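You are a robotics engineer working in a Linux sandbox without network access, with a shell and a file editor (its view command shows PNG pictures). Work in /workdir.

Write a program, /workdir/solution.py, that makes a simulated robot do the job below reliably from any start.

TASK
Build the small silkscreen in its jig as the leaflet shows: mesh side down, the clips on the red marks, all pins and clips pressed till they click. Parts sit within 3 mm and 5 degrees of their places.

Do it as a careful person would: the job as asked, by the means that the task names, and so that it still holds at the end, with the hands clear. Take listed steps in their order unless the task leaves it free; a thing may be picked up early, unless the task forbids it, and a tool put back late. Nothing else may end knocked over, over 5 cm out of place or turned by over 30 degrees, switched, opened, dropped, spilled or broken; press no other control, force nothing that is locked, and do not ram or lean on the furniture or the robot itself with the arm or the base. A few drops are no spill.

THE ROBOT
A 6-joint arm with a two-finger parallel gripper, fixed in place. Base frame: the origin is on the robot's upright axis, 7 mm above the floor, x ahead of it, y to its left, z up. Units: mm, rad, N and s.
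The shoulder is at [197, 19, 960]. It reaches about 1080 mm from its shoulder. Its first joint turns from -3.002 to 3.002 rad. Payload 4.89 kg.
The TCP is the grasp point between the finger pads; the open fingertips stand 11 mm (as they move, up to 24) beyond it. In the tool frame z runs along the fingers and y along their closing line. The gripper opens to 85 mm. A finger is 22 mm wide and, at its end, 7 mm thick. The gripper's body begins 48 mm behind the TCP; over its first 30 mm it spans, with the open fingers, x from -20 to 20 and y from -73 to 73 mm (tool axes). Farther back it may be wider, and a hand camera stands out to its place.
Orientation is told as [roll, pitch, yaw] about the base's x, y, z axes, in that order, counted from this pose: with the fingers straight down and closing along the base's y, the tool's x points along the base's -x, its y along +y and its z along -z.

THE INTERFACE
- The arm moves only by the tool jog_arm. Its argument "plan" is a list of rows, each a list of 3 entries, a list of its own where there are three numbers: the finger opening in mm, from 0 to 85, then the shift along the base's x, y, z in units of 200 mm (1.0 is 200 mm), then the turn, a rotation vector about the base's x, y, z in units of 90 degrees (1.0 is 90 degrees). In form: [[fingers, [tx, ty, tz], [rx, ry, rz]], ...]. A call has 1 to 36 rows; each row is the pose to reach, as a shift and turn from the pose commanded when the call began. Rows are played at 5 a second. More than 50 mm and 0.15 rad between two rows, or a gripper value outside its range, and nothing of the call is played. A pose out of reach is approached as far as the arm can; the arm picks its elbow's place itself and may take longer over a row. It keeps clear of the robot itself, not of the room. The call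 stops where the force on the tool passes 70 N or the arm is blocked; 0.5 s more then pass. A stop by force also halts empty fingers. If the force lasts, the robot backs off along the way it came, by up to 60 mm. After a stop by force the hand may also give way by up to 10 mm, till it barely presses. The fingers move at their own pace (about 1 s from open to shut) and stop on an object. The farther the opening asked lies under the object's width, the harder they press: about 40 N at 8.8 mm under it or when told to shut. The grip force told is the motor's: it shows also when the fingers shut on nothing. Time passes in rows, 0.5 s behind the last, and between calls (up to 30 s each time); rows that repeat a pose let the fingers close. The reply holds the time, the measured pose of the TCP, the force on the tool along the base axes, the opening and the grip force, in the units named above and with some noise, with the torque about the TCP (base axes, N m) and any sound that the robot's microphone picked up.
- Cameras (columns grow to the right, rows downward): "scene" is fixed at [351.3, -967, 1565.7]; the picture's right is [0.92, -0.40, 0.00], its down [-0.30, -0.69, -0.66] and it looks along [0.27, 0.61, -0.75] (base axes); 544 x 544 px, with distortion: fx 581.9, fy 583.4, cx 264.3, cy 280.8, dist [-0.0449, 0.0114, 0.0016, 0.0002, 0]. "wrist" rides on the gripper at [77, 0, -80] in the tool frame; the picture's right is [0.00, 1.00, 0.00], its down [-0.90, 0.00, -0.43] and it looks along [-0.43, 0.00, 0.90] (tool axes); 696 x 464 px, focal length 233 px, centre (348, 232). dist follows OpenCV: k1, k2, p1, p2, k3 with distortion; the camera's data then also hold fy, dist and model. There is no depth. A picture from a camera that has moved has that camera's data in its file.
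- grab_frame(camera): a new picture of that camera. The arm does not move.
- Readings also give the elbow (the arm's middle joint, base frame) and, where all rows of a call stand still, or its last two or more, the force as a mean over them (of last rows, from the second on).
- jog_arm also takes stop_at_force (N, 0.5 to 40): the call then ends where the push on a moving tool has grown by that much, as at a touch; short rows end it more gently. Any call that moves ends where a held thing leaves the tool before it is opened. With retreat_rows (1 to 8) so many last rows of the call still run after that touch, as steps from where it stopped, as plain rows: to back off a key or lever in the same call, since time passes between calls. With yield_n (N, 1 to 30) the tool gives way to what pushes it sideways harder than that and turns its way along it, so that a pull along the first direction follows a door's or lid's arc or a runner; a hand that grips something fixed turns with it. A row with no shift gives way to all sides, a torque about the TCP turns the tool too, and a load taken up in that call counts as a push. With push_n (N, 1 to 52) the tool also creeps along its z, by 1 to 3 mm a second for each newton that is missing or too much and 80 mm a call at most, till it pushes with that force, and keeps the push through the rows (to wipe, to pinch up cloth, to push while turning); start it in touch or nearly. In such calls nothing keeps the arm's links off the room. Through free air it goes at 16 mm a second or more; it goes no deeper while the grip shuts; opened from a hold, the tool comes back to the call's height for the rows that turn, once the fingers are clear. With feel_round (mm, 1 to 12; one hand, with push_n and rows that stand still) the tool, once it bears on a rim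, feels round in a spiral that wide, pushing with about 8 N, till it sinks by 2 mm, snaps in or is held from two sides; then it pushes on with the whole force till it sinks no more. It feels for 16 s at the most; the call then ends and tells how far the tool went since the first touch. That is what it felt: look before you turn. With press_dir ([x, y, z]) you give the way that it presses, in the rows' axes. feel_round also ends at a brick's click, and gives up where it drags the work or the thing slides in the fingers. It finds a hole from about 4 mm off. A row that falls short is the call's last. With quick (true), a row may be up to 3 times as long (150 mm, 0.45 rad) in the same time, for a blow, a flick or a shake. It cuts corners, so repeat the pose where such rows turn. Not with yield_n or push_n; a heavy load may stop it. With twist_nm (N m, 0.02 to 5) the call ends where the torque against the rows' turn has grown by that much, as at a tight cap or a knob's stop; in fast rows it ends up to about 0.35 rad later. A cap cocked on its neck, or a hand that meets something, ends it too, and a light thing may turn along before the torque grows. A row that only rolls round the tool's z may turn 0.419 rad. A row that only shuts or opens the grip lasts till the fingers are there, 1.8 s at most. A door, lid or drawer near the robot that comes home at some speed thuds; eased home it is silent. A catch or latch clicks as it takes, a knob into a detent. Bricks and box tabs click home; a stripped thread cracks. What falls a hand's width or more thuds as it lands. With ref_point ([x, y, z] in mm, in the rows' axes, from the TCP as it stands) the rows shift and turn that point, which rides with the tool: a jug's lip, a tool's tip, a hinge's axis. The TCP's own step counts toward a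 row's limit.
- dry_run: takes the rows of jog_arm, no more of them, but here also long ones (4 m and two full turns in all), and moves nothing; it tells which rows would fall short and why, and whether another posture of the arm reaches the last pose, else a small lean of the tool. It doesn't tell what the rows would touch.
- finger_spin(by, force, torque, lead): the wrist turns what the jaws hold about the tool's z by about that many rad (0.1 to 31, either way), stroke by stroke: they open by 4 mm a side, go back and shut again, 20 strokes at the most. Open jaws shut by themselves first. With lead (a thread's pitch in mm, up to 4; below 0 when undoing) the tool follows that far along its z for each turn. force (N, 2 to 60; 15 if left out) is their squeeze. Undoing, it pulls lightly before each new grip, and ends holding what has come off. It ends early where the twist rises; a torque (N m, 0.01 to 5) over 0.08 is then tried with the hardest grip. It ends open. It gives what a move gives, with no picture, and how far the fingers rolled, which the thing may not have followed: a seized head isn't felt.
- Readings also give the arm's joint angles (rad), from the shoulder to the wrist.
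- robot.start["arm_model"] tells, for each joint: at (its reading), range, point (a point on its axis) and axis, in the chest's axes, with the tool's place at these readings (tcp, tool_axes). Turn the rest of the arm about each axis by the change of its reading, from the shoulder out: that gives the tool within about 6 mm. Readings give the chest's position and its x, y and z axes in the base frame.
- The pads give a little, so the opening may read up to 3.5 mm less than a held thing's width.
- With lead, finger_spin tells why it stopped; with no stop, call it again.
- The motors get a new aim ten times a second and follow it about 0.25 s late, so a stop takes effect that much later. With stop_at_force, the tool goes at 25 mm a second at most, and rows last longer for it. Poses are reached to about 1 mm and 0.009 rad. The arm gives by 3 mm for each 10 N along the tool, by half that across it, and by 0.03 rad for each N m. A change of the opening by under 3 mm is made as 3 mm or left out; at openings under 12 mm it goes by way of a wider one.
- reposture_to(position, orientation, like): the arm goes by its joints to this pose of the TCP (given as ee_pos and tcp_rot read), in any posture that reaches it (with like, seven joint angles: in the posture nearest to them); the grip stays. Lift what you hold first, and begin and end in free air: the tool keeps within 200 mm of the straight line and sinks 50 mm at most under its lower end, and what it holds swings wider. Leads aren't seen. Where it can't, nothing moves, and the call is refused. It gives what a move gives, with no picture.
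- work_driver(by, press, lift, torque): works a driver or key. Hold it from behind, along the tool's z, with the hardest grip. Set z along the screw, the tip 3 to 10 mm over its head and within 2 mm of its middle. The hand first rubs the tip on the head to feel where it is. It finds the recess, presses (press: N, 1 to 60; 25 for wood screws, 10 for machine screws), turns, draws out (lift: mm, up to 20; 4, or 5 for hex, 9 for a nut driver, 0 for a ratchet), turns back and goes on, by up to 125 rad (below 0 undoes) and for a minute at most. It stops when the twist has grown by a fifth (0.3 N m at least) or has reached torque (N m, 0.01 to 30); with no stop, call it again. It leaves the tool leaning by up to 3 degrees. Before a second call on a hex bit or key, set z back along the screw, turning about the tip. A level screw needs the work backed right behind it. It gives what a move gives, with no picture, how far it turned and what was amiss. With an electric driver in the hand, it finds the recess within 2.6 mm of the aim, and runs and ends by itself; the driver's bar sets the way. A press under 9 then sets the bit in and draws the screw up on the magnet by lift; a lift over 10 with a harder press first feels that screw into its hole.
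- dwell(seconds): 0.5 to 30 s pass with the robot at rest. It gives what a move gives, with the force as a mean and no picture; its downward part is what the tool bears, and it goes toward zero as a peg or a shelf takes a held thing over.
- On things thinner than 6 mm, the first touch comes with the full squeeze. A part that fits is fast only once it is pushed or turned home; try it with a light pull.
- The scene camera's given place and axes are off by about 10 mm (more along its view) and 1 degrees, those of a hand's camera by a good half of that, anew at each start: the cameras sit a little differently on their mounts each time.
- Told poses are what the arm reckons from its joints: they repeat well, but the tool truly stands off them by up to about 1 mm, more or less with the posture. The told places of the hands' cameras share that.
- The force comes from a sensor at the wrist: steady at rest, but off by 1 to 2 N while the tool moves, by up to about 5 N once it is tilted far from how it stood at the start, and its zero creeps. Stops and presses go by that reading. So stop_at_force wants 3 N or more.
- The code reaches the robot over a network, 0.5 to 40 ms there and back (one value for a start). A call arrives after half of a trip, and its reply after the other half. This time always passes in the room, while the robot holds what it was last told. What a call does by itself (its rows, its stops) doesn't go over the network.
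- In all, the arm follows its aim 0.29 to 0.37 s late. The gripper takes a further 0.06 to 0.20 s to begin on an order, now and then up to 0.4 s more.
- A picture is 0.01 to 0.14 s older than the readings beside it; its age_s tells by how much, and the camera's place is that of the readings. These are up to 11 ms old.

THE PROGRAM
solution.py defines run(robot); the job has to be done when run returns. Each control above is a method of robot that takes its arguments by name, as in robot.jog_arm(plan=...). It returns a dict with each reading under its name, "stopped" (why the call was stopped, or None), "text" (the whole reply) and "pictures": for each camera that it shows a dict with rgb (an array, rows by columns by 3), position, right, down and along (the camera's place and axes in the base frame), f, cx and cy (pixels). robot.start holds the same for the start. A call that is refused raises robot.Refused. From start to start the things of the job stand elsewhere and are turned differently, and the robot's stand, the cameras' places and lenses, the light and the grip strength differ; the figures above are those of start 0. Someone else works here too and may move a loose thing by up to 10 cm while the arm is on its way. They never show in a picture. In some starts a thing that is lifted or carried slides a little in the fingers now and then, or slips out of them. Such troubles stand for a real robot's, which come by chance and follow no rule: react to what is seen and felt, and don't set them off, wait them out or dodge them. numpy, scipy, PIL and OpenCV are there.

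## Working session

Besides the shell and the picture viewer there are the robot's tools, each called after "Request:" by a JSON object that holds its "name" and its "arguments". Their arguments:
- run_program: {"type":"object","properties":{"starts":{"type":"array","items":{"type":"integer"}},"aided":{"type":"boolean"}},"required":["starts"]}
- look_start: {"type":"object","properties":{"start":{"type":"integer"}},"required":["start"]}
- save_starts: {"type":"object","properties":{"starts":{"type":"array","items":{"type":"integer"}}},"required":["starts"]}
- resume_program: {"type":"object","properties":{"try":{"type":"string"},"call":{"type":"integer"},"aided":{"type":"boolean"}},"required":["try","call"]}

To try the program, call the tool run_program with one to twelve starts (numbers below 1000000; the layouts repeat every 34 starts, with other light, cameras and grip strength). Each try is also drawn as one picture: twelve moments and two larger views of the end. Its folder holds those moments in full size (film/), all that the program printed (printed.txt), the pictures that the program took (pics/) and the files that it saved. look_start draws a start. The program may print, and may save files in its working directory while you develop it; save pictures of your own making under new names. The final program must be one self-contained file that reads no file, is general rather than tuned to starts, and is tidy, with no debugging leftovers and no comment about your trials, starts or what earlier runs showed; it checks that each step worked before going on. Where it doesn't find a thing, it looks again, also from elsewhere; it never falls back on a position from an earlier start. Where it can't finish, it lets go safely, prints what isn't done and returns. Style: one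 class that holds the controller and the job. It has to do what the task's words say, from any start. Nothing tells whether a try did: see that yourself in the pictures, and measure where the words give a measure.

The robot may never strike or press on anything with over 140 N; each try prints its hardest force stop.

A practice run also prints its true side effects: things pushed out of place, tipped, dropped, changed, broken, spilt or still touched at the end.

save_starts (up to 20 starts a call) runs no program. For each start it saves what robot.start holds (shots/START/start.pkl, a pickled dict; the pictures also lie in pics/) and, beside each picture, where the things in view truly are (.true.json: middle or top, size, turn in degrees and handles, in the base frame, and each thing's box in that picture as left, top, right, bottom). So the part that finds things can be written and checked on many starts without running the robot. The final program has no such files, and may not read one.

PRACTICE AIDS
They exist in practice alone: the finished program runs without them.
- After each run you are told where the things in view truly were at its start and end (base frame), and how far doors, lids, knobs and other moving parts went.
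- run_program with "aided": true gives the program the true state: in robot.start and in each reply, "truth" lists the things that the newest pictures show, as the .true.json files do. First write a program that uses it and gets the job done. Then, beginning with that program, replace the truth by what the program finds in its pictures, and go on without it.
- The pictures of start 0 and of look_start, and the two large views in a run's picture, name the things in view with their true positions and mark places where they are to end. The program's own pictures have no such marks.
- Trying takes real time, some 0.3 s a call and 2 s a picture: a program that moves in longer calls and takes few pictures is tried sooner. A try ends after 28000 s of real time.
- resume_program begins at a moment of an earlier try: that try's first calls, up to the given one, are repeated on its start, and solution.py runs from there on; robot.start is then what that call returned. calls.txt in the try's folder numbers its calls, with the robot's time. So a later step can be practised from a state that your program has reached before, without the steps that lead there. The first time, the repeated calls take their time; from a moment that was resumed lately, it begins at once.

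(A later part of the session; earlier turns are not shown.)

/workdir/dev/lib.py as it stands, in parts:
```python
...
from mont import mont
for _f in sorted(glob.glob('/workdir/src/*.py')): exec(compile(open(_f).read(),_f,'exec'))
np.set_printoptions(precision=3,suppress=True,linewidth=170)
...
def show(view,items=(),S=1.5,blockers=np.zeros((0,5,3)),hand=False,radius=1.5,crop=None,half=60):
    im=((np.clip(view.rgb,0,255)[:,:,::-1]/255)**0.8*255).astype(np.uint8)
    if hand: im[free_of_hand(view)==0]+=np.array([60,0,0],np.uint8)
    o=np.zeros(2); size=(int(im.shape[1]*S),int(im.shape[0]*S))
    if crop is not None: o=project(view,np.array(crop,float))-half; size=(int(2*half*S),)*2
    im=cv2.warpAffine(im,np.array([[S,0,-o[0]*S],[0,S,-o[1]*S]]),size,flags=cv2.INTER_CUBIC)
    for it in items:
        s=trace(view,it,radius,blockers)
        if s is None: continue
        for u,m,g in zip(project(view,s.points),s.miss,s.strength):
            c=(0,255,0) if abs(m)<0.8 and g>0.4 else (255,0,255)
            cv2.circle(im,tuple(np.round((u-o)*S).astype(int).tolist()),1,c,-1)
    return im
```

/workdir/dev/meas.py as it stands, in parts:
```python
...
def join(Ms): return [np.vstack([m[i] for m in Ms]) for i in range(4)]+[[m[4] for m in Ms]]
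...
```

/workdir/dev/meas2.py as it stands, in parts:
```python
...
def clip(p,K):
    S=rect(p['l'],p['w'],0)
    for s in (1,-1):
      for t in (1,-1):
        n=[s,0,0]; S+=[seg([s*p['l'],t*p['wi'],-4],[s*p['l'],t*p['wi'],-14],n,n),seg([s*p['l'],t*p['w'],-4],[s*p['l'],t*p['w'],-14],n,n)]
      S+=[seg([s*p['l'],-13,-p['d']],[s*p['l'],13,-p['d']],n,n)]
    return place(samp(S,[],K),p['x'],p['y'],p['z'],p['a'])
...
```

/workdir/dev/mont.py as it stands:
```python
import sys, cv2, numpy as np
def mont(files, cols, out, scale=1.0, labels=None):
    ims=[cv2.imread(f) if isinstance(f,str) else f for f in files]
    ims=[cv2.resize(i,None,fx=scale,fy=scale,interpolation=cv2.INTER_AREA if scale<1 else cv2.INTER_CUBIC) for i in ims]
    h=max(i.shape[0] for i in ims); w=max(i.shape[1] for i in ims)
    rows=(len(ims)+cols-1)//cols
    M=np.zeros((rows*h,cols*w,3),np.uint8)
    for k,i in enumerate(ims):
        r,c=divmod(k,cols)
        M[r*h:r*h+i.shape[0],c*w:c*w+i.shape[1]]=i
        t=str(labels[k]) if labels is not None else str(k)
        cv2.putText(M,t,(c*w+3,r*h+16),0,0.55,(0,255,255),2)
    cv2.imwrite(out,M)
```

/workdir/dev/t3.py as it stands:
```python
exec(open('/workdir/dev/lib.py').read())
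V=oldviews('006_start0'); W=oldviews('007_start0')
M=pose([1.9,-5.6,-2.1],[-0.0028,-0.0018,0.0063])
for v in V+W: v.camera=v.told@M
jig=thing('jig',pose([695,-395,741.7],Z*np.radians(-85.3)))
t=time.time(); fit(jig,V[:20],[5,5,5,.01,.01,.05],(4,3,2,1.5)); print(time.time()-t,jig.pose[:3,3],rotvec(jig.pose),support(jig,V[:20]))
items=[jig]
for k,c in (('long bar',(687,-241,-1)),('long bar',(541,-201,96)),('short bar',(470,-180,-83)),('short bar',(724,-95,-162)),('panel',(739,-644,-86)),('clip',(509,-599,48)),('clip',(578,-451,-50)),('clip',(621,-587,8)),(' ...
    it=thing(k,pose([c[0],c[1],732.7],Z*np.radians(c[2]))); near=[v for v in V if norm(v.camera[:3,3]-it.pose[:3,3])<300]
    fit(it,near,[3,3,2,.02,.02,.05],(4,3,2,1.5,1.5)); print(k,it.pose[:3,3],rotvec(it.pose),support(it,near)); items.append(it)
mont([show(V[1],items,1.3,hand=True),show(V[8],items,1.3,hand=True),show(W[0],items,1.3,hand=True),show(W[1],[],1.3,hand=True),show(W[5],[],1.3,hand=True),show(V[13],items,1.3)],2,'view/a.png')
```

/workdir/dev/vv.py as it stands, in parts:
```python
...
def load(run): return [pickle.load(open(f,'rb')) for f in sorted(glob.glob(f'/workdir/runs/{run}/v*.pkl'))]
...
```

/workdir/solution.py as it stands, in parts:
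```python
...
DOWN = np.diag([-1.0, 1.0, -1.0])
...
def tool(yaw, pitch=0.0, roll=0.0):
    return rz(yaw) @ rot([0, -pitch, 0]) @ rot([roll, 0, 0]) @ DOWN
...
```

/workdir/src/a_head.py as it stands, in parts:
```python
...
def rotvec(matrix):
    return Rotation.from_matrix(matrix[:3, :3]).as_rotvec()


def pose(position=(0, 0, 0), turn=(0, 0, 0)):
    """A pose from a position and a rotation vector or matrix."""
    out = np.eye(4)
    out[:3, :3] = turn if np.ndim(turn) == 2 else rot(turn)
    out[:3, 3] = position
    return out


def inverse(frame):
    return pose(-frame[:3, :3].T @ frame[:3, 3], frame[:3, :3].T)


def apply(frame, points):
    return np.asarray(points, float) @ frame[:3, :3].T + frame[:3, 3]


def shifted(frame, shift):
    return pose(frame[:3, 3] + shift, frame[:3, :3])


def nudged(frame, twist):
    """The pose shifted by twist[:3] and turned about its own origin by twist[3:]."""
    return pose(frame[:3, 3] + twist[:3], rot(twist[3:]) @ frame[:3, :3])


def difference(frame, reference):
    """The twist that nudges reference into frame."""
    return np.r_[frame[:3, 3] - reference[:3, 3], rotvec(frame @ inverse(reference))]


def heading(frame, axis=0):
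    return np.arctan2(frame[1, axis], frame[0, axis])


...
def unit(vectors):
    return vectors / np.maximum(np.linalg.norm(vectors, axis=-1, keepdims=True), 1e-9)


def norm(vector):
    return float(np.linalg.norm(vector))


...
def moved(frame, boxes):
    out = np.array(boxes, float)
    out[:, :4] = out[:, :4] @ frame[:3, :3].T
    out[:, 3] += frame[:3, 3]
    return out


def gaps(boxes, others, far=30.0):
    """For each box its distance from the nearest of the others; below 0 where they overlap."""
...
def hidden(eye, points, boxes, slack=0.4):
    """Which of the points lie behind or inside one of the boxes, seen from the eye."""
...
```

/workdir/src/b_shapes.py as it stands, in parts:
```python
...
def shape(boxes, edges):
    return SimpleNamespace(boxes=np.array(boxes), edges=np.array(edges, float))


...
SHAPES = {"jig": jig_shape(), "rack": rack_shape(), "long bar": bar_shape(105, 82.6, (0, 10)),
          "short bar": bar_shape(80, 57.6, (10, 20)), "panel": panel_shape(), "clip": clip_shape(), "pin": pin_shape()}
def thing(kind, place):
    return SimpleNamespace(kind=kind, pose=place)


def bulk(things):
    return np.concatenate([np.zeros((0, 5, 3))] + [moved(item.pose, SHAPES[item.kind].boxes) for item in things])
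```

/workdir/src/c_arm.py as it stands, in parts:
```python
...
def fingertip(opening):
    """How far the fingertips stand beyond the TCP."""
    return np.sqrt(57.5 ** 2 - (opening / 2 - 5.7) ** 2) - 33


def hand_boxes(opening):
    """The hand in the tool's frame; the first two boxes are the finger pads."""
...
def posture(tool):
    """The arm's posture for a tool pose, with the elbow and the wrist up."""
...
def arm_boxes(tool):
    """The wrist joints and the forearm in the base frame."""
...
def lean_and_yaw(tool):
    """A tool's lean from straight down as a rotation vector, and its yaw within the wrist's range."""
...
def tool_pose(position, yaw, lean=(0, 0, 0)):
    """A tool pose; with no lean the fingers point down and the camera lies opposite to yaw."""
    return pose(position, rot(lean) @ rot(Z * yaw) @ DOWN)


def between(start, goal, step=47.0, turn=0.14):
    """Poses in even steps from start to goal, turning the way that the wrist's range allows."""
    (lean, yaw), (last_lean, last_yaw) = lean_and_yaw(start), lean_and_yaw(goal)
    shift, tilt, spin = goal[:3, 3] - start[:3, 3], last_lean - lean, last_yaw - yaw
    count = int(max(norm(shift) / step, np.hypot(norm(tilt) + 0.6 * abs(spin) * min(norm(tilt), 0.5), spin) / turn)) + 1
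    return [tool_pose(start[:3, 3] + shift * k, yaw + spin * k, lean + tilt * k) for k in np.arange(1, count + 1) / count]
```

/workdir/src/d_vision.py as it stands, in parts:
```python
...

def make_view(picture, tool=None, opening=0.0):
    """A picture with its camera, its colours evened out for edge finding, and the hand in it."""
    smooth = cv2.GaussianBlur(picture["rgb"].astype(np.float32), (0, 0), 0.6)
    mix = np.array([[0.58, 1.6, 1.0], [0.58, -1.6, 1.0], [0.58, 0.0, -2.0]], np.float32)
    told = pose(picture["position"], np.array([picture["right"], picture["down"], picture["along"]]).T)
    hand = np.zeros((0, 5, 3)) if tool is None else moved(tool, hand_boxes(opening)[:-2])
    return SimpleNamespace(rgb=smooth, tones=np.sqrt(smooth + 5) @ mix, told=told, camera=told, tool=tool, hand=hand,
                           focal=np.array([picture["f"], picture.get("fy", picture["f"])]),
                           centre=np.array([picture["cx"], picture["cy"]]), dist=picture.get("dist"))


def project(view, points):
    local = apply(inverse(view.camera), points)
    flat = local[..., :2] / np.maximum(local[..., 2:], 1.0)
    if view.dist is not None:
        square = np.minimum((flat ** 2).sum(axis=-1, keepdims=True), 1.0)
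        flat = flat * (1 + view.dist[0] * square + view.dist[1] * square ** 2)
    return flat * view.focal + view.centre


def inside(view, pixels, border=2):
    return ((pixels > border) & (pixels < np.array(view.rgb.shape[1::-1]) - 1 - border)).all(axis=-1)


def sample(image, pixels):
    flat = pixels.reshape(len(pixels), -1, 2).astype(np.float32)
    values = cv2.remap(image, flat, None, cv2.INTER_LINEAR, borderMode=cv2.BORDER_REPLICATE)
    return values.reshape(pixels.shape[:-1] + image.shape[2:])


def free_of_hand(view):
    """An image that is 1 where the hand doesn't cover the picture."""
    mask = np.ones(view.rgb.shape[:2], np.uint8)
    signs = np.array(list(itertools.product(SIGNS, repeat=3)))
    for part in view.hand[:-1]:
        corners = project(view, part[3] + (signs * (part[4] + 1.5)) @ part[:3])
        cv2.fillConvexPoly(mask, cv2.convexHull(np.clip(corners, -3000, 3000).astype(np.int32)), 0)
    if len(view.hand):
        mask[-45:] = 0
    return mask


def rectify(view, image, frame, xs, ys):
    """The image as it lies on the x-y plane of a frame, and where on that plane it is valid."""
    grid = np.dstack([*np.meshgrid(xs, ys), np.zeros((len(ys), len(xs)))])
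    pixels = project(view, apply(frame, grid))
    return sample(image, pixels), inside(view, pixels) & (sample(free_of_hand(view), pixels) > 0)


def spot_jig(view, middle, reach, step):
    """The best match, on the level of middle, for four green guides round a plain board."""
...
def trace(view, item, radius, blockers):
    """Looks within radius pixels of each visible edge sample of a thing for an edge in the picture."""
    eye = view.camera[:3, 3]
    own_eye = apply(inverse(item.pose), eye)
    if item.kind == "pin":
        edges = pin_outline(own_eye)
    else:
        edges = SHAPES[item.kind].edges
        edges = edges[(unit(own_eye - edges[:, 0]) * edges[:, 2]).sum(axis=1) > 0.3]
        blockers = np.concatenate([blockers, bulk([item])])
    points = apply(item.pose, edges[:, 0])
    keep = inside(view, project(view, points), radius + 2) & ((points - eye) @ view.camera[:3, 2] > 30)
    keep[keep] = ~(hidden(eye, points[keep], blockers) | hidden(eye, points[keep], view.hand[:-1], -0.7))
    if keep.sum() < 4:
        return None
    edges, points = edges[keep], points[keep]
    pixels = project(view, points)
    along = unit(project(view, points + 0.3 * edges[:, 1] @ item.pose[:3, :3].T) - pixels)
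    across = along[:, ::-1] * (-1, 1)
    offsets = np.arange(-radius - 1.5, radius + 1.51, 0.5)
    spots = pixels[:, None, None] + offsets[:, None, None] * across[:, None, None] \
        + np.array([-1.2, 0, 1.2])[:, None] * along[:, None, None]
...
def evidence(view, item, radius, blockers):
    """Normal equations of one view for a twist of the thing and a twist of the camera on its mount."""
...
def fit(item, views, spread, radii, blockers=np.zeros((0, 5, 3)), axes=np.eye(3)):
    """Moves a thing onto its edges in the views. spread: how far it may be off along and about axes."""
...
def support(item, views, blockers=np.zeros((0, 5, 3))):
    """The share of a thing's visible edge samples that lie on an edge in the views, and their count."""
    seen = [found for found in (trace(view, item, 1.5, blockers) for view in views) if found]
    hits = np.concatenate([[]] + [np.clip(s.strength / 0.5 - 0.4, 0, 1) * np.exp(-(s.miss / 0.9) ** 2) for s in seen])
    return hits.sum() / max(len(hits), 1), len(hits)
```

View /workdir/view/a.png

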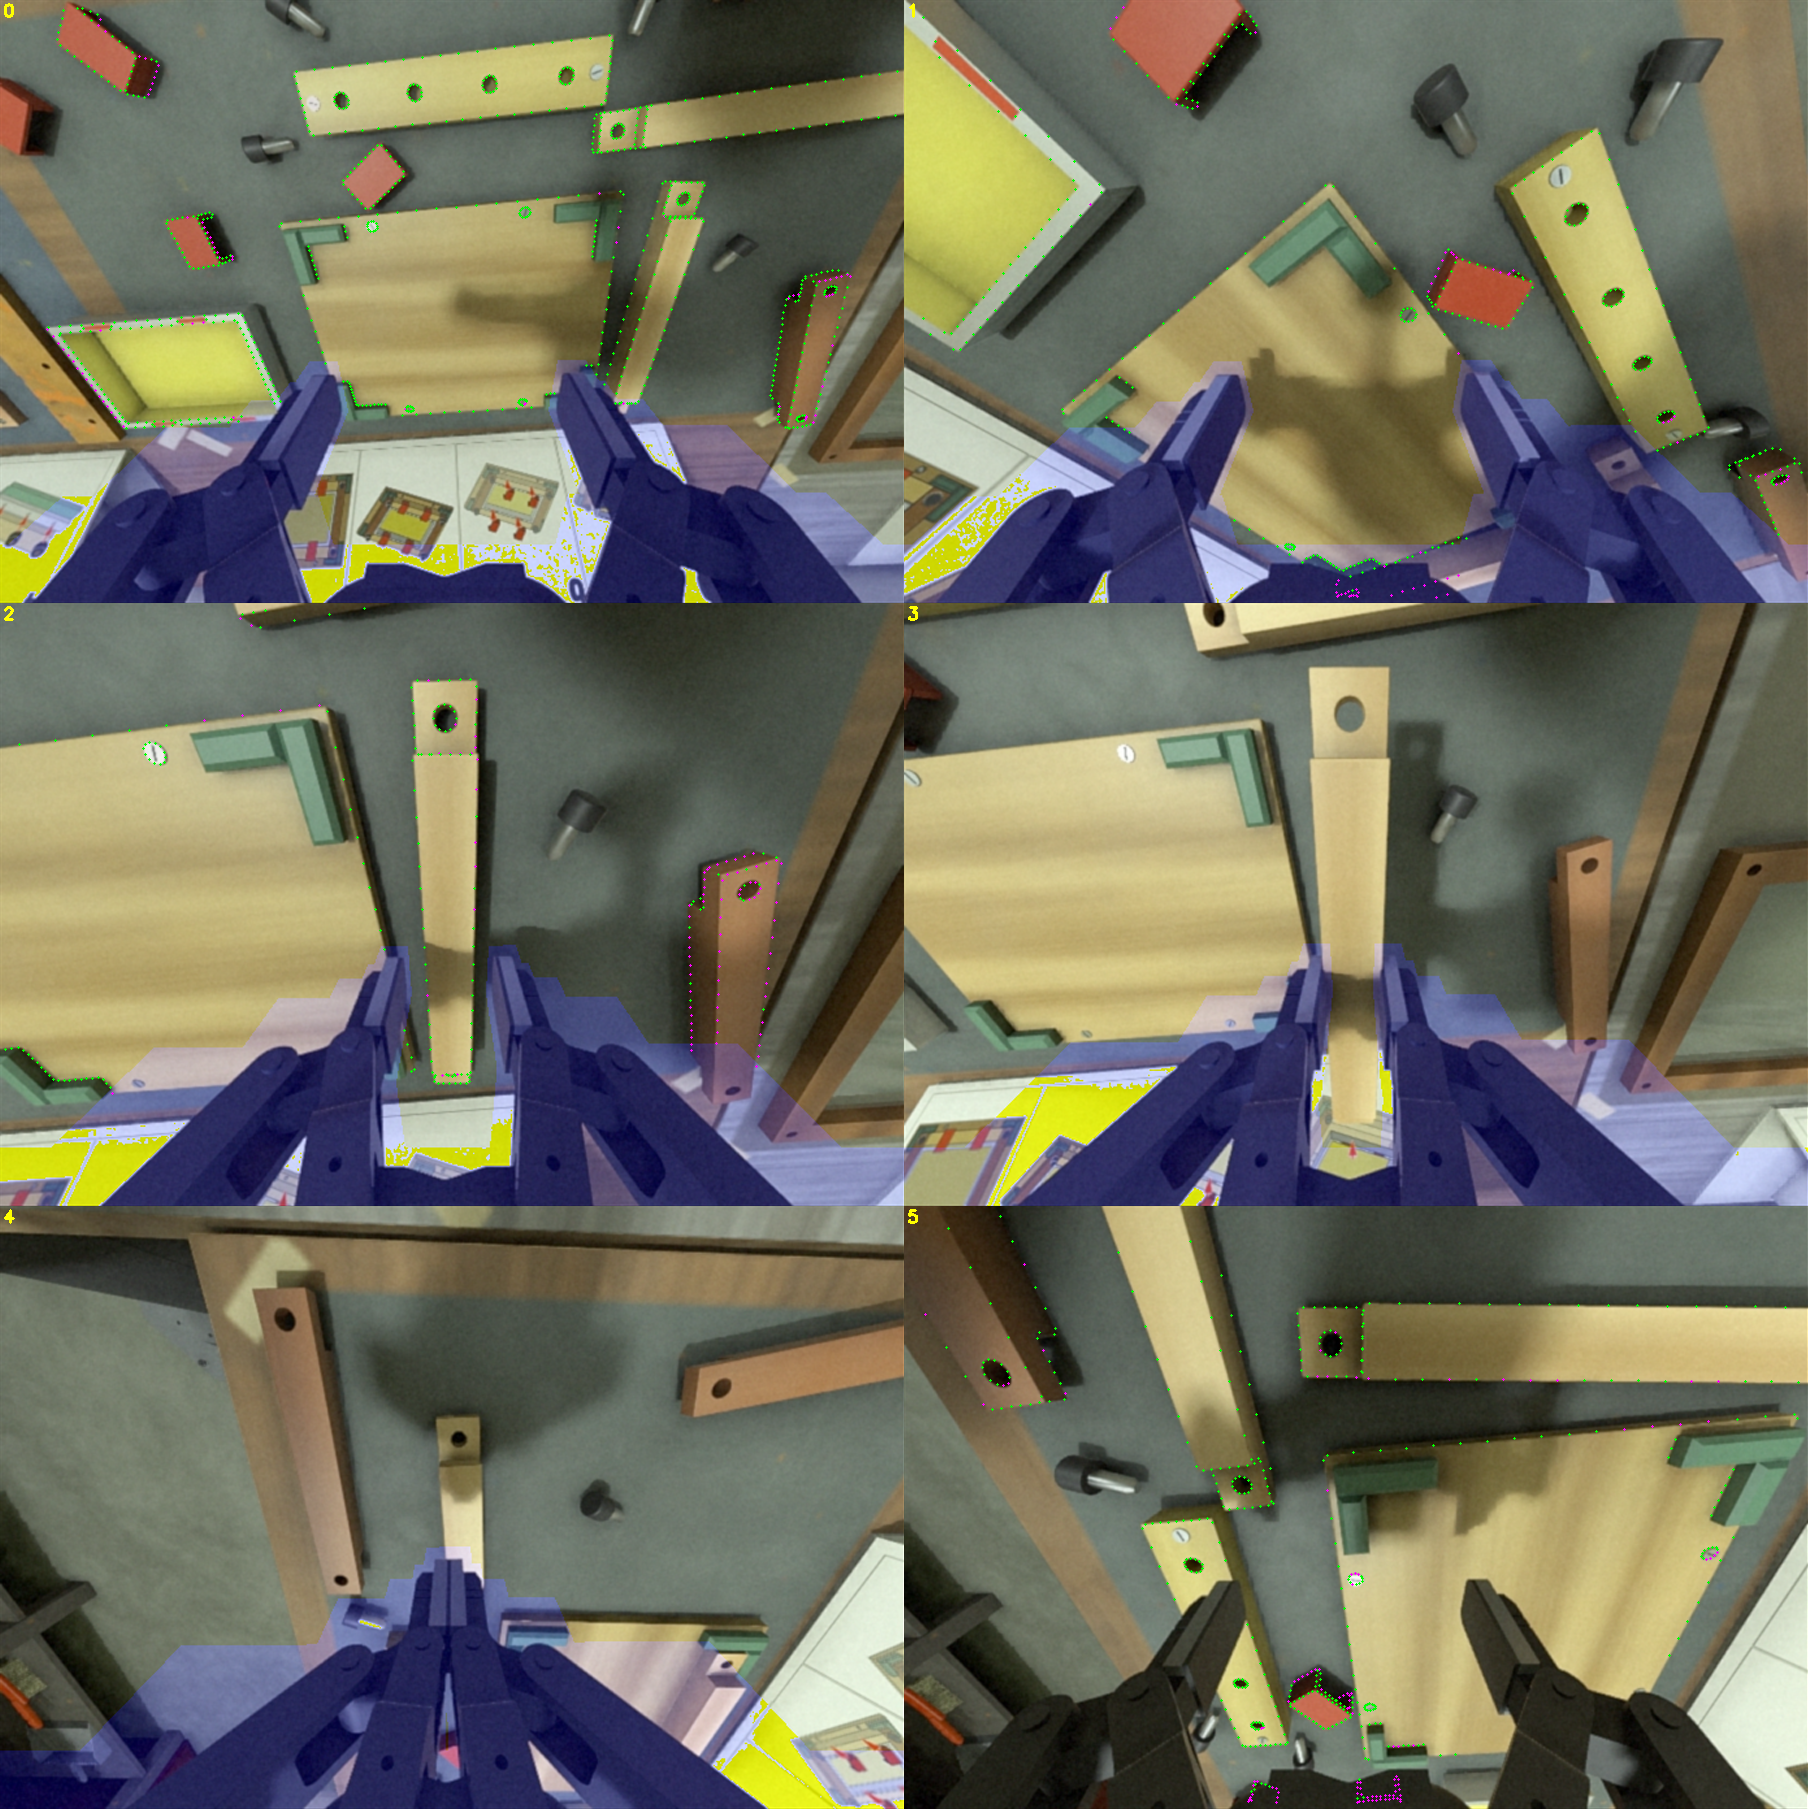

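```bash
cd /workdir; python - <<'E'
import re
s=open('src/d_vision.py').read()
a=s.index('def make_view'); b=s.index('def project')
s=s[:a]+'''def make_view(picture, tool=None, opening=0.0):
    """A picture with its camera, its colours evened out for edge finding, and where the hand leaves it free."""
    smooth = cv2.GaussianBlur(picture["rgb"].astype(np.float32), (0, 0), 0.6)
    mix = np.array([[0.58, 1.6, 1.0], [0.58, -1.6, 1.0], [0.58, 0.0, -2.0]], np.float32)
    told = pose(picture["position"], np.array([picture["right"], picture["down"], picture["along"]]).T)
    view = SimpleNamespace(rgb=smooth, tones=np.sqrt(smooth + 5) @ mix, told=told, camera=told, tool=tool,
                           focal=np.array([picture["f"], picture.get("fy", picture["f"])]), dist=picture.get("dist"),
                           centre=np.array([picture["cx"], picture["cy"]]), free=np.zeros(smooth.shape[:2], np.uint8))
    view.free[3:-3, 3:-3] = 1
    if tool is not None:
        view.free[-45:] = 0
        signs = np.array(list(itertools.product(SIGNS, repeat=3)))
        for part in moved(tool, hand_boxes(opening)[:-3]):
            view.camera = tool @ HAND_CAMERA if mount is None else told @ mount
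            corners = project(view, part[3] + (signs * (part[4] + 1.0)) @ part[:3])
            cv2.fillConvexPoly(view.free, cv2.convexHull(np.clip(corners, -3000, 3000).astype(np.int32)), 0)
    return view


'''.replace('''            view.camera = tool @ HAND_CAMERA if mount is None else told @ mount
''','').replace('tool=None, opening=0.0','tool=None, opening=0.0, mount=np.eye(4)').replace('camera=told,','camera=told @ mount,')+s[b:]
a=s.index('def inside'); b=s.index('def sample')
s=s[:a]+s[b:]
a=s.index('def free_of_hand'); b=s.index('def rectify')
s=s[:a]+s[b:]
s=s.replace("inside(view, pixels) & (sample(free_of_hand(view), pixels) > 0)","sample(view.free, pixels) > 0")
s=s.replace("""    keep = inside(view, project(view, points), radius + 2) & ((points - eye) @ view.camera[:3, 2] > 30)
    keep[keep] = ~(hidden(eye, points[keep], blockers) | hidden(eye, points[keep], view.hand[:-1], -0.7))
""","""    keep = (sample(view.free, project(view, points)) > 0) & ((points - eye) @ view.camera[:3, 2] > 30)
    keep[keep] = ~hidden(eye, points[keep], blockers)
""")
s=s.replace("""        edges = edges[(unit(own_eye""","""        edges = edges[(unit(own_eye""").replace("""    points = apply(item.pose, edges[:, 0])
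    keep =""","""    if len(edges) < 4:
        return None
    points = apply(item.pose, edges[:, 0])
    keep =""")
open('src/d_vision.py','w').write(s)
l=open('dev/lib.py').read().replace("im[free_of_hand(view)==0]+=np.array([60,0,0],np.uint8)","im[view.free==0,0]=150")
open('dev/lib.py','w').write(l)
E
cat > src/k_motion.py <<'E'


class Trouble(Exception):
    """A step didn't work out."""


class Builder:
    """The controller and the job."""

    def __init__(self, robot):
        self.robot = robot
        self.read(robot.start)
        self.aim, self.opening = self.tool, 85.0
        self.mount = np.eye(4)
        self.jig = self.rack = self.held = self.grip = None
        self.leaflets, self.loose, self.built = [], [], []

    # ---- Moving ----

    def read(self, reply):
        self.reply = reply
        self.tool = pose(reply["ee_pos"], Rotation.from_euler("xyz", reply["tcp_rot"]).as_matrix() @ DOWN)
        self.force = np.array(reply.get("mean force", reply["wrist_force"]), float)
        self.width = reply["width"]

    def play(self, poses, **options):
        """Runs through the poses, one a row. False if the arm was stopped or fell short."""
        while poses:
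            turns = np.cumsum([norm(rotvec(b @ inverse(a))) for a, b in zip([self.aim] + poses, poses[:36])])
            count = int((turns < 2.9).sum())
            twists = [difference(row, self.aim) for row in poses[:count]]
            plan = [[float(self.opening), (twist[:3] / 200).tolist(), (twist[3:] / (np.pi / 2)).tolist()] for twist in twists]
            self.read(self.robot.jog_arm(plan=plan, **options))
            self.aim, poses = poses[count - 1], poses[count:]
            off = difference(self.tool, self.aim)
            if self.reply["stopped"] or "push_n" in options or (norm(off[:3]) > 12 and not poses):
                self.aim = self.tool
                return False
        return True

    def go(self, *goals, step=47.0, **options):
        """Moves straight from goal to goal and comes to rest."""
        poses = [row for a, b in zip((self.aim,) + goals, goals) for row in between(a, b, step)]
        arrived = self.play(poses + poses[-1:], **options)
        if arrived and norm(self.force) < 2.5:
            off, slack = difference(self.tool, self.aim), np.repeat([0.75, 0.0065], 3)
            self.aim = nudged(self.aim, off - np.clip(off, -slack, slack))
        return arrived

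    def set_fingers(self, opening):
        self.opening = opening
        self.play([self.aim] * 2)

    def at_jig(self, x, y, z=0.0, yaw=0.0):
        return self.jig.pose @ pose((x, y, z), Z * yaw)

    def bench(self):
        return self.jig.pose[2, 3] - BOARD

    def obstacles(self, *without):
        """Boxes for all that stands in the way, but for the things named."""
        things = [item for item in [self.jig, self.rack] + self.loose + self.built if all(item is not other for other in without)]
        table = moved(self.jig.pose, [box((-2000, 2000), (-340, 900), (-300, -BOARD))])
        return np.concatenate([bulk(things), table, moved(np.eye(4), self.leaflets)])

    def room(self, tool, obstacles, load=True):
        """How far arm, hand and what it holds stay from the obstacles; very low if out of reach."""
        if not posture(tool).feasible:
            return -100.0
        boxes = [moved(tool, hand_boxes(max(self.opening, self.width))), arm_boxes(tool)]
        if self.held and load:
            boxes.append(moved(tool @ self.grip, SHAPES[self.held.kind].boxes))
        return gaps(np.concatenate(boxes), obstacles).min()

    def travel(self, goal, opening=None):
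        """Goes to a pose in free air by the lowest way that keeps clear of everything."""
        obstacles, start = self.obstacles(), self.aim
        self.opening = self.opening if opening is None else opening
        need = min(14.0, self.room(start, obstacles) - 1.5, self.room(goal, obstacles) - 1.5)
        front = self.at_jig(0, -130)[:3, 3]

        def raised(tool, height, inward):
            return shifted(tool, height * Z + inward * unit((front - tool[:3, 3]) * (1, 1, 0)))

        ways = [[goal]] + [[raised(start, *lift), raised(goal, *lift), goal]
                           for lift in ((25, 0), (50, 15), (90, 40), (60, 120), (140, 90))]
        halfway = tool_pose(front + 190 * Z, (lean_and_yaw(start)[1] + lean_and_yaw(goal)[1]) / 2)
        ways += [[raised(start, *lift), halfway, raised(goal, *lift), goal] for lift in ((40, 10), (90, 60))]
        best = (-np.inf, None)
        for way in ways:
            room = min(self.room(row, obstacles) for a, b in zip([start] + way, way) for row in between(a, b, 25.0))
            best = max(best, (room, way), key=lambda entry: entry[0])
            if room >= need:
                break
        if best[0] < min(need, 2.0):
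            raise Trouble("no free way")
        if not self.go(*best[1]):
            raise Trouble("stopped on the way")
E
cat > src/l_look.py <<'E'

    # ---- Looking ----

    def snap(self):
        picture = self.robot.grab_frame(camera="wrist")["pictures"]["wrist"]
        return make_view(picture, self.tool, self.width, self.mount)

    def look_at(self, point, distance, yaws, lean=np.zeros(3)):
        """Takes a picture of a point, leaning outward as far as the reach asks for."""
        obstacles, now = self.obstacles(), lean_and_yaw(self.aim)[1]
        outward = np.cross(unit((point - 60 * X) * (1, 1, 0)), Z)
        for extra in np.arange(0, 1.0, 0.14):
            tools = [tool_pose(point, yaw, lean + extra * outward) @ pose((0.14 * distance - 76, 0, 80 - distance)) for yaw in yaws]
            tools = [tool for tool in tools if self.room(tool, obstacles) > 15]
            if tools:
                self.travel(min(tools, key=lambda tool: abs(lean_and_yaw(tool)[1] - now)))
                return self.snap()
        return None

    def settle_on(self, place):
        """Takes a rough place for the jig, and until they are seen, usual places for rack and leaflets."""
        self.jig = thing("jig", place)
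        self.rack = thing("rack", self.at_jig(*RACK_AT, -BOARD))
        self.leaflets = [leaflet_box(self.at_jig(0, 130, -BOARD), 900)]

    def find_jig(self):
        """Spots the jig with the scene camera and pins it down with the hand's camera."""
        picture, home = self.robot.start["pictures"]["scene"], self.aim
        for swing in (0.7, -0.7, 1.3, -1.3, 0.0):
            score, place = spot_jig(make_view(picture), (BENCH_GUESS + 15) * Z, 1100, 4.0)
            if score > 0.1:
                self.settle_on(shifted(place, -5 * Z))
                view = self.look_at(self.at_jig(0, -15)[:3, 3], 290, [heading(place) + np.pi / 2])
                found = view and max((spot_jig(view, place[:3, 3] + rise * Z, 220, 2.5) for rise in (-14, 0, 14)), key=lambda entry: entry[0])
                if found and found[0] > 0.05:
                    self.jig.pose = shifted(found[1], -8 * Z)
                    fit(self.jig, [view], (8, 8, 15, 0.015, 0.015, 0.05), (9, 8, 6, 5, 4, 3, 2, 1.5))
                    if support(self.jig, [view])[0] > 0.45:
                        self.settle_on(pose(self.jig.pose[:3, 3], Z * heading(self.jig.pose)))
                        return view
                self.travel(home)
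            aside = pose(60 * X) @ pose(turn=Z * swing) @ pose(-60 * X) @ shifted(home, 60 * Z)
            if posture(aside).feasible:
                self.go(aside, stop_at_force=15)
            picture = self.robot.grab_frame(camera="scene")["pictures"]["scene"]
        raise Trouble("the jig was not found")

    def adjust(self, views, radii, height_spread):
        """Fits the jig's place and the camera's seat on the hand together."""
        spread = np.array([20, 20, height_spread, 1e-5, 1e-5, 0.1, 6, 6, 6, 0.015, 0.015, 0.015])
        start = self.jig.pose
        for radius in radii:
            matrix, vector = map(sum, zip(*[evidence(view, self.jig, radius, bulk(self.loose)) for view in views]))
            gone = np.r_[difference(self.jig.pose, start), difference(self.mount, np.eye(4))]
            change = np.linalg.solve(matrix + np.diag(spread ** -2), vector - gone * spread ** -2)
            self.jig.pose, self.mount = nudged(self.jig.pose, change[:6]), self.mount @ pose(change[6:9], change[9:])
            for view in views:
                view.camera = view.told @ self.mount

    def calibrate(self, first):
        """Learns the camera's seat from views of the jig all round, and the jig's height by touch."""
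        views = [first]
        for turn, distance, lean in ((0.8, 200, 0.0), (2.2, 180, 0.0), (-0.8, 190, 0.3), (-2.2, 170, 0.0)):
            yaw = posture(first.tool).swing + turn
            view = self.look_at(self.at_jig(0, -10)[:3, 3], distance, [yaw], lean * self.jig.pose[:3, 0])
            if view:
                views.append(view)
                self.adjust(views, (14, 12, 9, 7, 5, 3, 2)[len(views) > 2:], 20)
        for x in (0, -55, 55):
            touch = tool_pose(self.at_jig(x, -30, fingertip(0))[:3, 3], lean_and_yaw(self.aim)[1])
            self.travel(shifted(touch, 22 * Z), 0.0)
            self.set_fingers(0.0)
            touched = not self.go(shifted(touch, -16 * Z), step=4.0, stop_at_force=4)
            rise = self.tool[2, 3] - touch[2, 3]
            self.opening = 0.0
            self.go(shifted(self.aim, 50 * Z))
            if touched and abs(rise) < 12:
                self.jig.pose = shifted(self.jig.pose, rise * Z)
                self.mount = shifted(self.mount, rise * first.told[2, :3])
                for view in views:
                    view.camera = view.told @ self.mount
                self.adjust(views, (4, 3, 2, 1.5, 1.5), 0.01)
                if support(self.jig, views)[0] > 0.45:
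                    self.settle_on(self.jig.pose)
                    return views
        raise Trouble("the jig could not be measured")

    def survey(self, spots, distance=270):
        """Pictures of the bench from above some spots, given in the jig's frame."""
        self.opening = 85.0
        yaw = heading(self.jig.pose) + np.pi / 2
        views = [self.look_at(self.at_jig(x, y, -BOARD)[:3, 3], distance, [yaw]) for x, y in spots]
        return [view for view in views if view]
E
cat >> src/b_shapes.py <<'E'


def leaflet_box(foot, half=212):
    """A leaflet that leans back from the x axis of foot, with its stand behind it."""
    return moved(foot @ pose(turn=-0.44 * X), [box((-half, half), (0, 110), (0, 300))])[0]
E
cat > dev/log.py <<'E'


# ---- dev ----
import pickle as _pk, time as _tm
_count=[0]
_snap=Builder.snap
def _logsnap(self):
    picture=self.robot.grab_frame(camera="wrist")["pictures"]["wrist"]
    v=make_view(picture,self.tool,self.width,self.mount); v.n=_count[0]
    _pk.dump(dict(pic=picture,tool=self.tool,width=self.width,mount=self.mount,t=self.reply['t']),open('v%03d.pkl'%_count[0],'wb')); _count[0]+=1
    return v
Builder.snap=_logsnap
np.set_printoptions(precision=3,suppress=True,linewidth=170)
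E
cat > dev/x5.py <<'E'
def run(robot):
    b=Builder(robot); t0=_tm.time()
    v=b.find_jig(); print('jig',b.jig.pose[:3,3],heading(b.jig.pose),b.reply['t'])
    views=b.calibrate(v); print('cal',b.jig.pose[:3,3],heading(b.jig.pose),difference(b.mount,np.eye(4)),support(b.jig,views),len(views),b.reply['t'])
    S=b.survey([(-100,-170),(-300,-170),(-300,30),(-100,30),(100,30),(290,30),(290,-170),(100,-170)])
    b.adjust(views+S,(2,1.5,1.5),0.01); print('all',b.jig.pose[:3,3],heading(b.jig.pose),difference(b.mount,np.eye(4)),support(b.jig,S),len(S),b.reply['t'],_tm.time()-t0)
    _pk.dump(dict(jig=b.jig.pose,mount=b.mount,cal=[v.n for v in views],survey=[v.n for v in S]),open('state.pkl','wb'))
E
cat > dev/mk.sh <<'E'
#!/bin/bash
cd /workdir; cat src/*.py "$@" > solution.py; python -c "import ast;ast.parse(open('solution.py').read())" && wc -l solution.py
E
chmod +x dev/mk.sh; dev/mk.sh dev/log.py dev/x5.py
python - <<'E'
import re
l=open('/workdir/dev/lib.py').read()
l=l.replace("for _f in sorted(glob.glob('/workdir/src/*.py')): exec(compile(open(_f).read(),_f,'exec'))","_src=''.join(open(_f).read() for _f in sorted(glob.glob('/workdir/src/*.py'))); open('/tmp/all_src.py','w').write(_src); exec(compile(_src,'/tmp/all_src.py','exec'))")
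l+='''
def getview(run,n,mount=None):
    r=pickle.load(open(f'/workdir/runs/{run}/v{n:03d}.pkl','rb')); v=make_view(r['pic'],r['tool'],r['width'],r['mount'] if mount is None else mount); v.n=n; return v
def truth(s): return json.load(open(f'/workdir/shots/{s%34}/pics/000_scene.true.json'))['things']
'''
open('/workdir/dev/lib.py','w').write(l)
E
python dev/t3.py
```

```text
657 solution.py
0.05644989013671875 [ 695.132 -395.363  741.721] [ 0.001 -0.001 -1.489] (np.float64(0.842607534651423), 1705)
long bar [ 687.63  -241.122  732.853] [ 0.006 -0.001 -0.014] (np.float64(0.8370291884606591), 1166)
long bar [ 542.004 -200.975  732.743] [-0.002 -0.002  1.681] (np.float64(0.8699464141356495), 756)
short bar [ 470.65  -180.024  732.502] [-0.004  0.002 -1.446] (np.float64(0.7225595458481814), 354)
short bar [725.418 -92.857 731.334] [-0.001  0.015 -2.826] (np.float64(0.8558281479351882), 123)
panel [ 739.038 -644.066  732.948] [ 0.001 -0.001 -1.494] (np.float64(0.7639094262511869), 685)
clip [ 509.113 -599.471  732.794] [0.01  0.001 0.841] (np.float64(0.7201545931923391), 508)
clip [ 578.366 -451.024  732.853] [ 0.002 -0.008 -0.881] (np.float64(0.7084759342910862), 1011)
clip [ 621.137 -587.657  732.755] [ 0.005 -0.004  0.144] (np.float64(0.7632758895360343), 645)
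rack [ 529.906 -398.67   732.982] [-0.006  0.005 -1.49 ] (np.float64(0.8018689842650386), 1716)
```

Request:
{"name": "run_program", "arguments": {"starts": [0,7]}}

```text
start 0: the program ran to its end; ended at 50 s after 32 calls; force stops 0; side effects: none; picture: runs/009_start0/film.png
truly, at the start (base frame, mm): long frame bar middle [687.0, -241.0, 743.0], turned -1.0 degrees; short frame bar middle [470.0, -180.0, 743.0], turned -83.0 degrees; long frame bar middle [541.0, -201.0, 743.0], turned 96.0 degrees; short frame bar middle [724.0, -95.0, 743.0], turned -162.0 degrees; yellow mesh panel middle [739.0, -644.0, 743.0], turned -86.0 degrees; corner pin middle [493.0, -485.0, 740.0], turned 90.0 degrees; corner pin middle [490.0, -292.0, 741.0], turned 164.0 degrees; corner pin middle [634.0, -189.0, 740.0], turned -22.0 degrees; corner pin middle [558.0, -518.0, 740.0], turned 99.0 degrees; red frame clip middle [509.0, -599.0, 741.0], turned -42.0 degrees; red frame clip middle [578.0, -451.0, 741.0], turned -140.0 degrees; red frame clip middle [541.0, -676.0, 741.0], turned 50.0 degrees; red frame clip middle [621.0, -587.0, 741.0], turned -82.0 degrees
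truly, at the end (base frame, mm): long frame bar middle [687.0, -241.0, 743.0], turned -1.0 degrees; short frame bar middle [470.0, -180.0, 743.0], turned -83.0 degrees; long frame bar middle [541.0, -201.0, 743.0], turned 96.0 degrees; short frame bar middle [724.0, -95.0, 743.0], turned -162.0 degrees; yellow mesh panel middle [739.0, -644.0, 743.0], turned -86.0 degrees; corner pin middle [493.0, -485.0, 740.0], turned 90.0 degrees; corner pin middle [490.0, -292.0, 741.0], turned 164.0 degrees; corner pin middle [634.0, -189.0, 740.0], turned -22.0 degrees; corner pin middle [558.0, -518.0, 740.0], turned 99.0 degrees; red frame clip middle [509.0, -599.0, 741.0], turned -42.0 degrees; red frame clip middle [578.0, -451.0, 741.0], turned -140.0 degrees; red frame clip middle [541.0, -676.0, 741.0], turned 50.0 degrees; red frame clip middle [621.0, -587.0, 741.0], turned -82.0 degrees; worn rubber middle [736.0, -784.0, 738.0], turned 5.0 degrees; silkscreen leaflet middle [927.0, -388.0, 866.0], turned -84.0 degrees; new rubber middle [566.0, -857.0, 738.0], turned -85.0 degrees
jig [ 700.691 -397.232  741.672] -1.48339227303274 7.2
cal [ 695.272 -395.407  741.283] -1.483842874178109 [ 2.09  -5.71  -2.216 -0.003 -0.     0.   ] (np.float64(0.8916252372498186), 710) 5 30.9
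all [ 695.189 -395.395  741.283] -1.4893303011765402 [ 1.907 -5.398 -2.004 -0.002 -0.001  0.006] (np.float64(0.8525461453528139), 852) 8 49.9 36.6411292552948

start 7: the program ran to its end; ended at 50 s after 31 calls; force stops 0; side effects: none; picture: runs/009_start7/film.png
truly, at the start (base frame, mm): long frame bar middle [613.0, 206.0, 744.0], turned 176.0 degrees; short frame bar middle [545.0, 350.0, 744.0], turned -69.0 degrees; long frame bar middle [768.0, 269.0, 744.0], turned 7.0 degrees; short frame bar middle [826.0, 342.0, 744.0], turned 172.0 degrees; yellow mesh panel middle [760.0, -148.0, 744.0], turned 3.0 degrees; corner pin middle [642.0, 174.0, 749.0], turned 164.0 degrees; corner pin middle [617.0, 56.0, 742.0], turned -114.0 degrees; corner pin middle [857.0, -37.0, 742.0], turned -4.0 degrees; corner pin middle [550.0, 143.0, 741.0], turned -133.0 degrees; red frame clip middle [635.0, -235.0, 742.0], turned -75.0 degrees; red frame clip middle [550.0, -113.0, 742.0], turned 20.0 degrees; red frame clip middle [529.0, 56.0, 742.0], turned 33.0 degrees; red frame clip middle [786.0, -273.0, 742.0], turned -3.0 degrees; new rubber middle [567.0, -394.0, 739.0], turned -92.0 degrees; worn rubber middle [745.0, -341.0, 739.0], turned -2.0 degrees
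truly, at the end (base frame, mm): long frame bar middle [613.0, 206.0, 744.0], turned 176.0 degrees; short frame bar middle [545.0, 350.0, 744.0], turned -69.0 degrees; long frame bar middle [768.0, 269.0, 744.0], turned 7.0 degrees; short frame bar middle [826.0, 342.0, 744.0], turned 172.0 degrees; yellow mesh panel middle [760.0, -148.0, 744.0], turned 3.0 degrees; corner pin middle [642.0, 174.0, 749.0], turned 164.0 degrees; corner pin middle [617.0, 56.0, 742.0], turned -114.0 degrees; corner pin middle [857.0, -37.0, 742.0], turned -4.0 degrees; corner pin middle [550.0, 143.0, 741.0], turned -133.0 degrees; red frame clip middle [635.0, -235.0, 742.0], turned -75.0 degrees; red frame clip middle [550.0, -113.0, 742.0], turned 20.0 degrees; red frame clip middle [529.0, 56.0, 742.0], turned 33.0 degrees; red frame clip middle [786.0, -273.0, 742.0], turned -3.0 degrees; worn rubber middle [745.0, -341.0, 739.0], turned -2.0 degrees; new rubber middle [567.0, -394.0, 739.0], turned -92.0 degrees; silkscreen leaflet middle [1031.0, -19.0, 867.0], turned -88.0 degrees
jig [742.774  49.764 749.622] -1.5965362141730757 6.7
cal [746.366  50.928 742.783] -1.595528832571023 [ 1.53  -2.061  7.401 -0.007 -0.    -0.001] (np.float64(0.8965621536930973), 679) 5 32.0
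all [746.309  50.859 742.783] -1.59975096550342 [ 1.751 -2.004  7.544 -0.007 -0.002  0.003] (np.float64(0.8622293153295663), 788) 8 50.3 37.0734646320343
```

```bash
cd /workdir; cat > dev/t4.py <<'E'
exec(open('/workdir/dev/lib.py').read())
ims=[]
for run in sys.argv[1:]:
    st=pickle.load(open(f'runs/{run}/state.pkl','rb')); S=[getview(run,n,st['mount']) for n in st['survey']]
    xs,ys=np.arange(-480,480,1.0),np.arange(250,-350,-1.0)
    F=shifted(st['jig'],2*Z); A=[];Wt=[]
    for v in S:
        I,ok=rectify(v,v.rgb,F,xs,ys); e=apply(inverse(F),v.camera[:3,3]); gx,gy=np.meshgrid(xs,ys)
        c=e[2]/np.sqrt((gx-e[0])**2+(gy-e[1])**2+e[2]**2); A.append(I); Wt.append(ok*c)
    A=np.array(A);Wt=np.array(Wt); w=Wt**30+1e-30
    ims.append(((A*w[...,None]).sum(0)/w.sum(0)[...,None])[:,:,::-1].astype(np.uint8)); ims.append(cv2.applyColorMap(((Wt>0.65).sum(0)*36).astype(np.uint8),cv2.COLORMAP_JET))
mont(ims,2,'view/a.png')
E
python dev/t4.py 009_start0 009_start7
```

```text
(no output)
```

View /workdir/view/a.png

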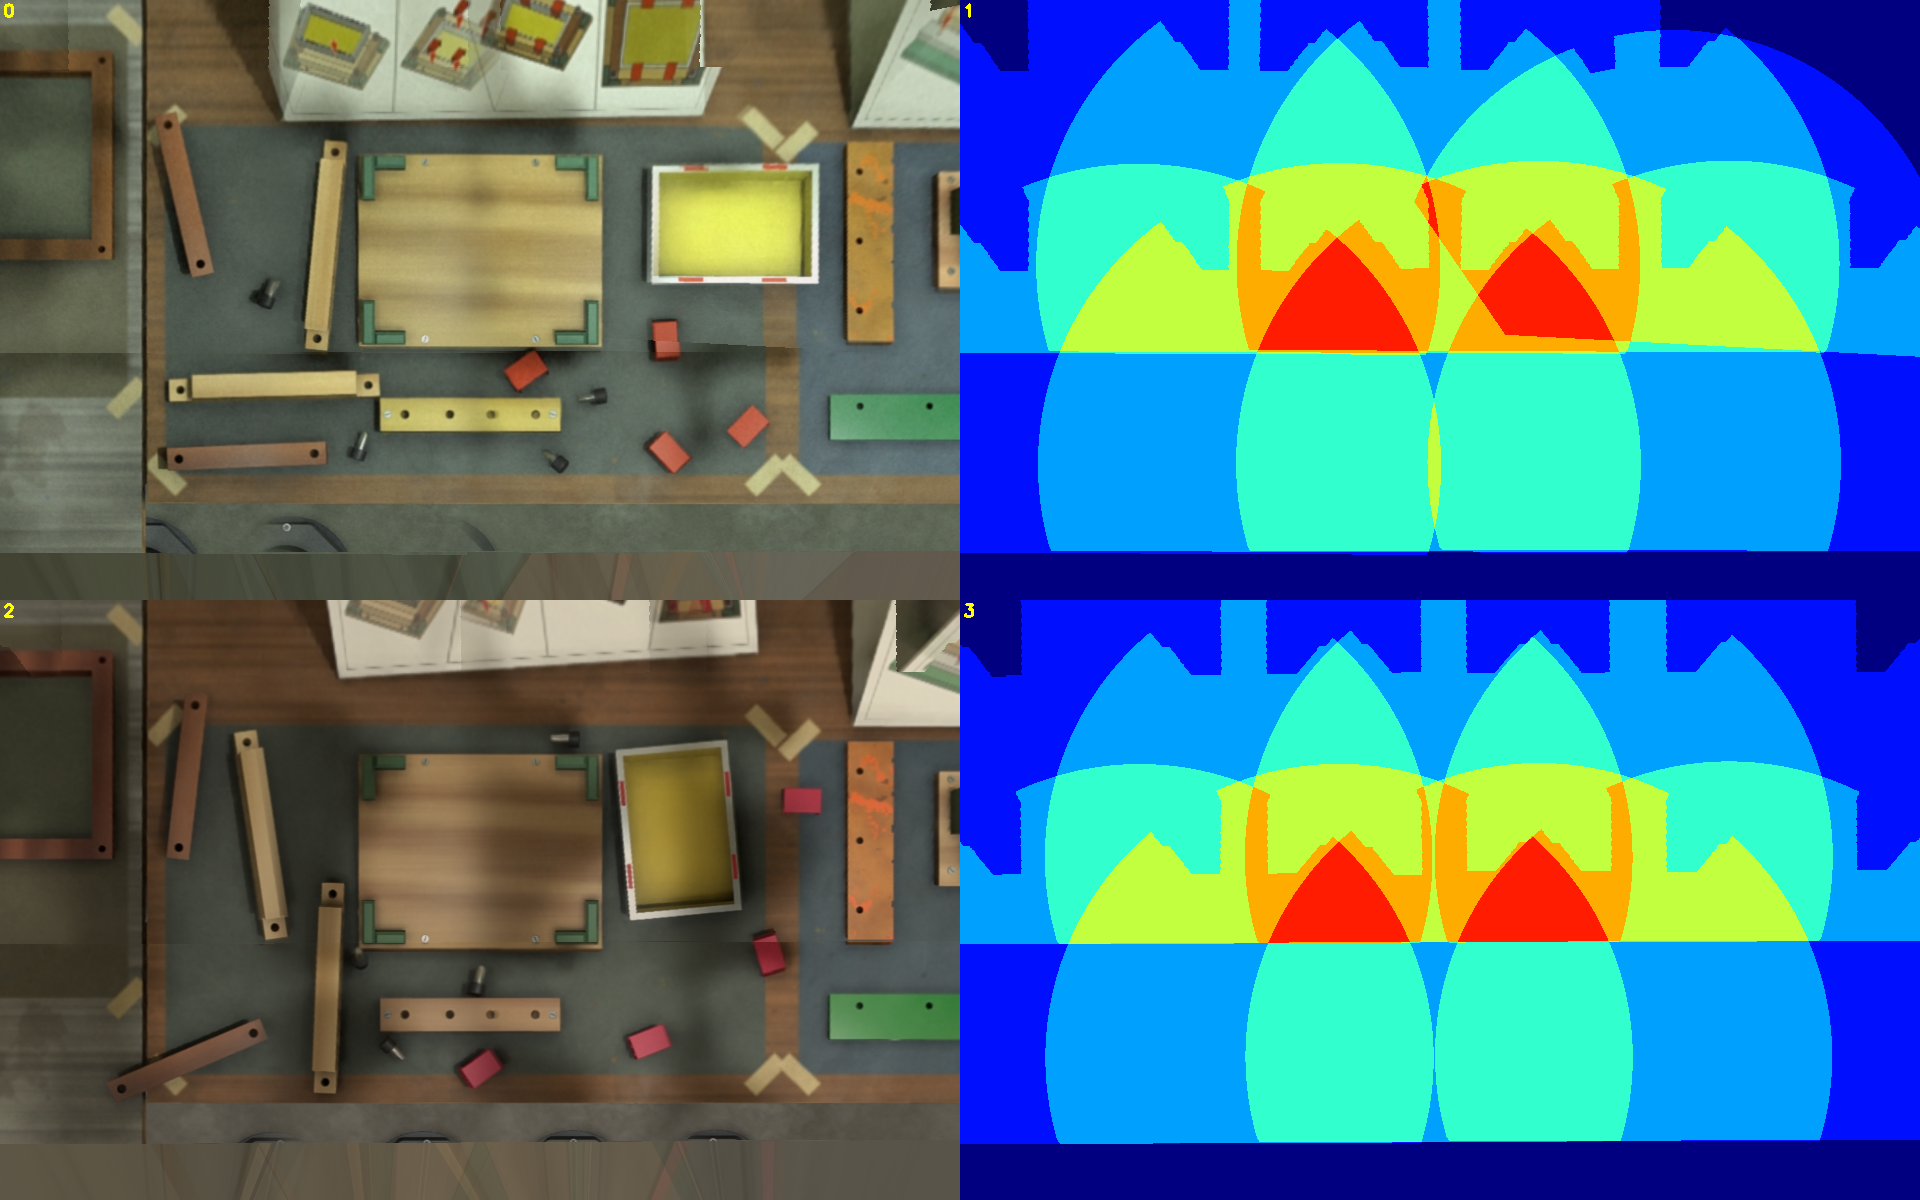

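```bash
cd /workdir; sed -i 's/S=b.survey(.*$/S=b.survey([(-100,40),(-300,40),(-200,-95),(-300,-210),(-100,-210),(0,-95),(100,-210),(290,-210),(200,-95),(290,40),(100,40)],245)/' dev/x5.py; sed -i "s/; print('jig'.*$//; s/; print('cal'.*$//" dev/x5.py; cat dev/x5.py; dev/mk.sh dev/log.py dev/x5.py
```

```text
def run(robot):
    b=Builder(robot); t0=_tm.time()
    v=b.find_jig()
    views=b.calibrate(v)
    S=b.survey([(-100,40),(-300,40),(-200,-95),(-300,-210),(-100,-210),(0,-95),(100,-210),(290,-210),(200,-95),(290,40),(100,40)],245)
    b.adjust(views+S,(2,1.5,1.5),0.01); print('all',b.jig.pose[:3,3],heading(b.jig.pose),difference(b.mount,np.eye(4)),support(b.jig,S),len(S),b.reply['t'],_tm.time()-t0)
    _pk.dump(dict(jig=b.jig.pose,mount=b.mount,cal=[v.n for v in views],survey=[v.n for v in S]),open('state.pkl','wb'))
657 solution.py
```

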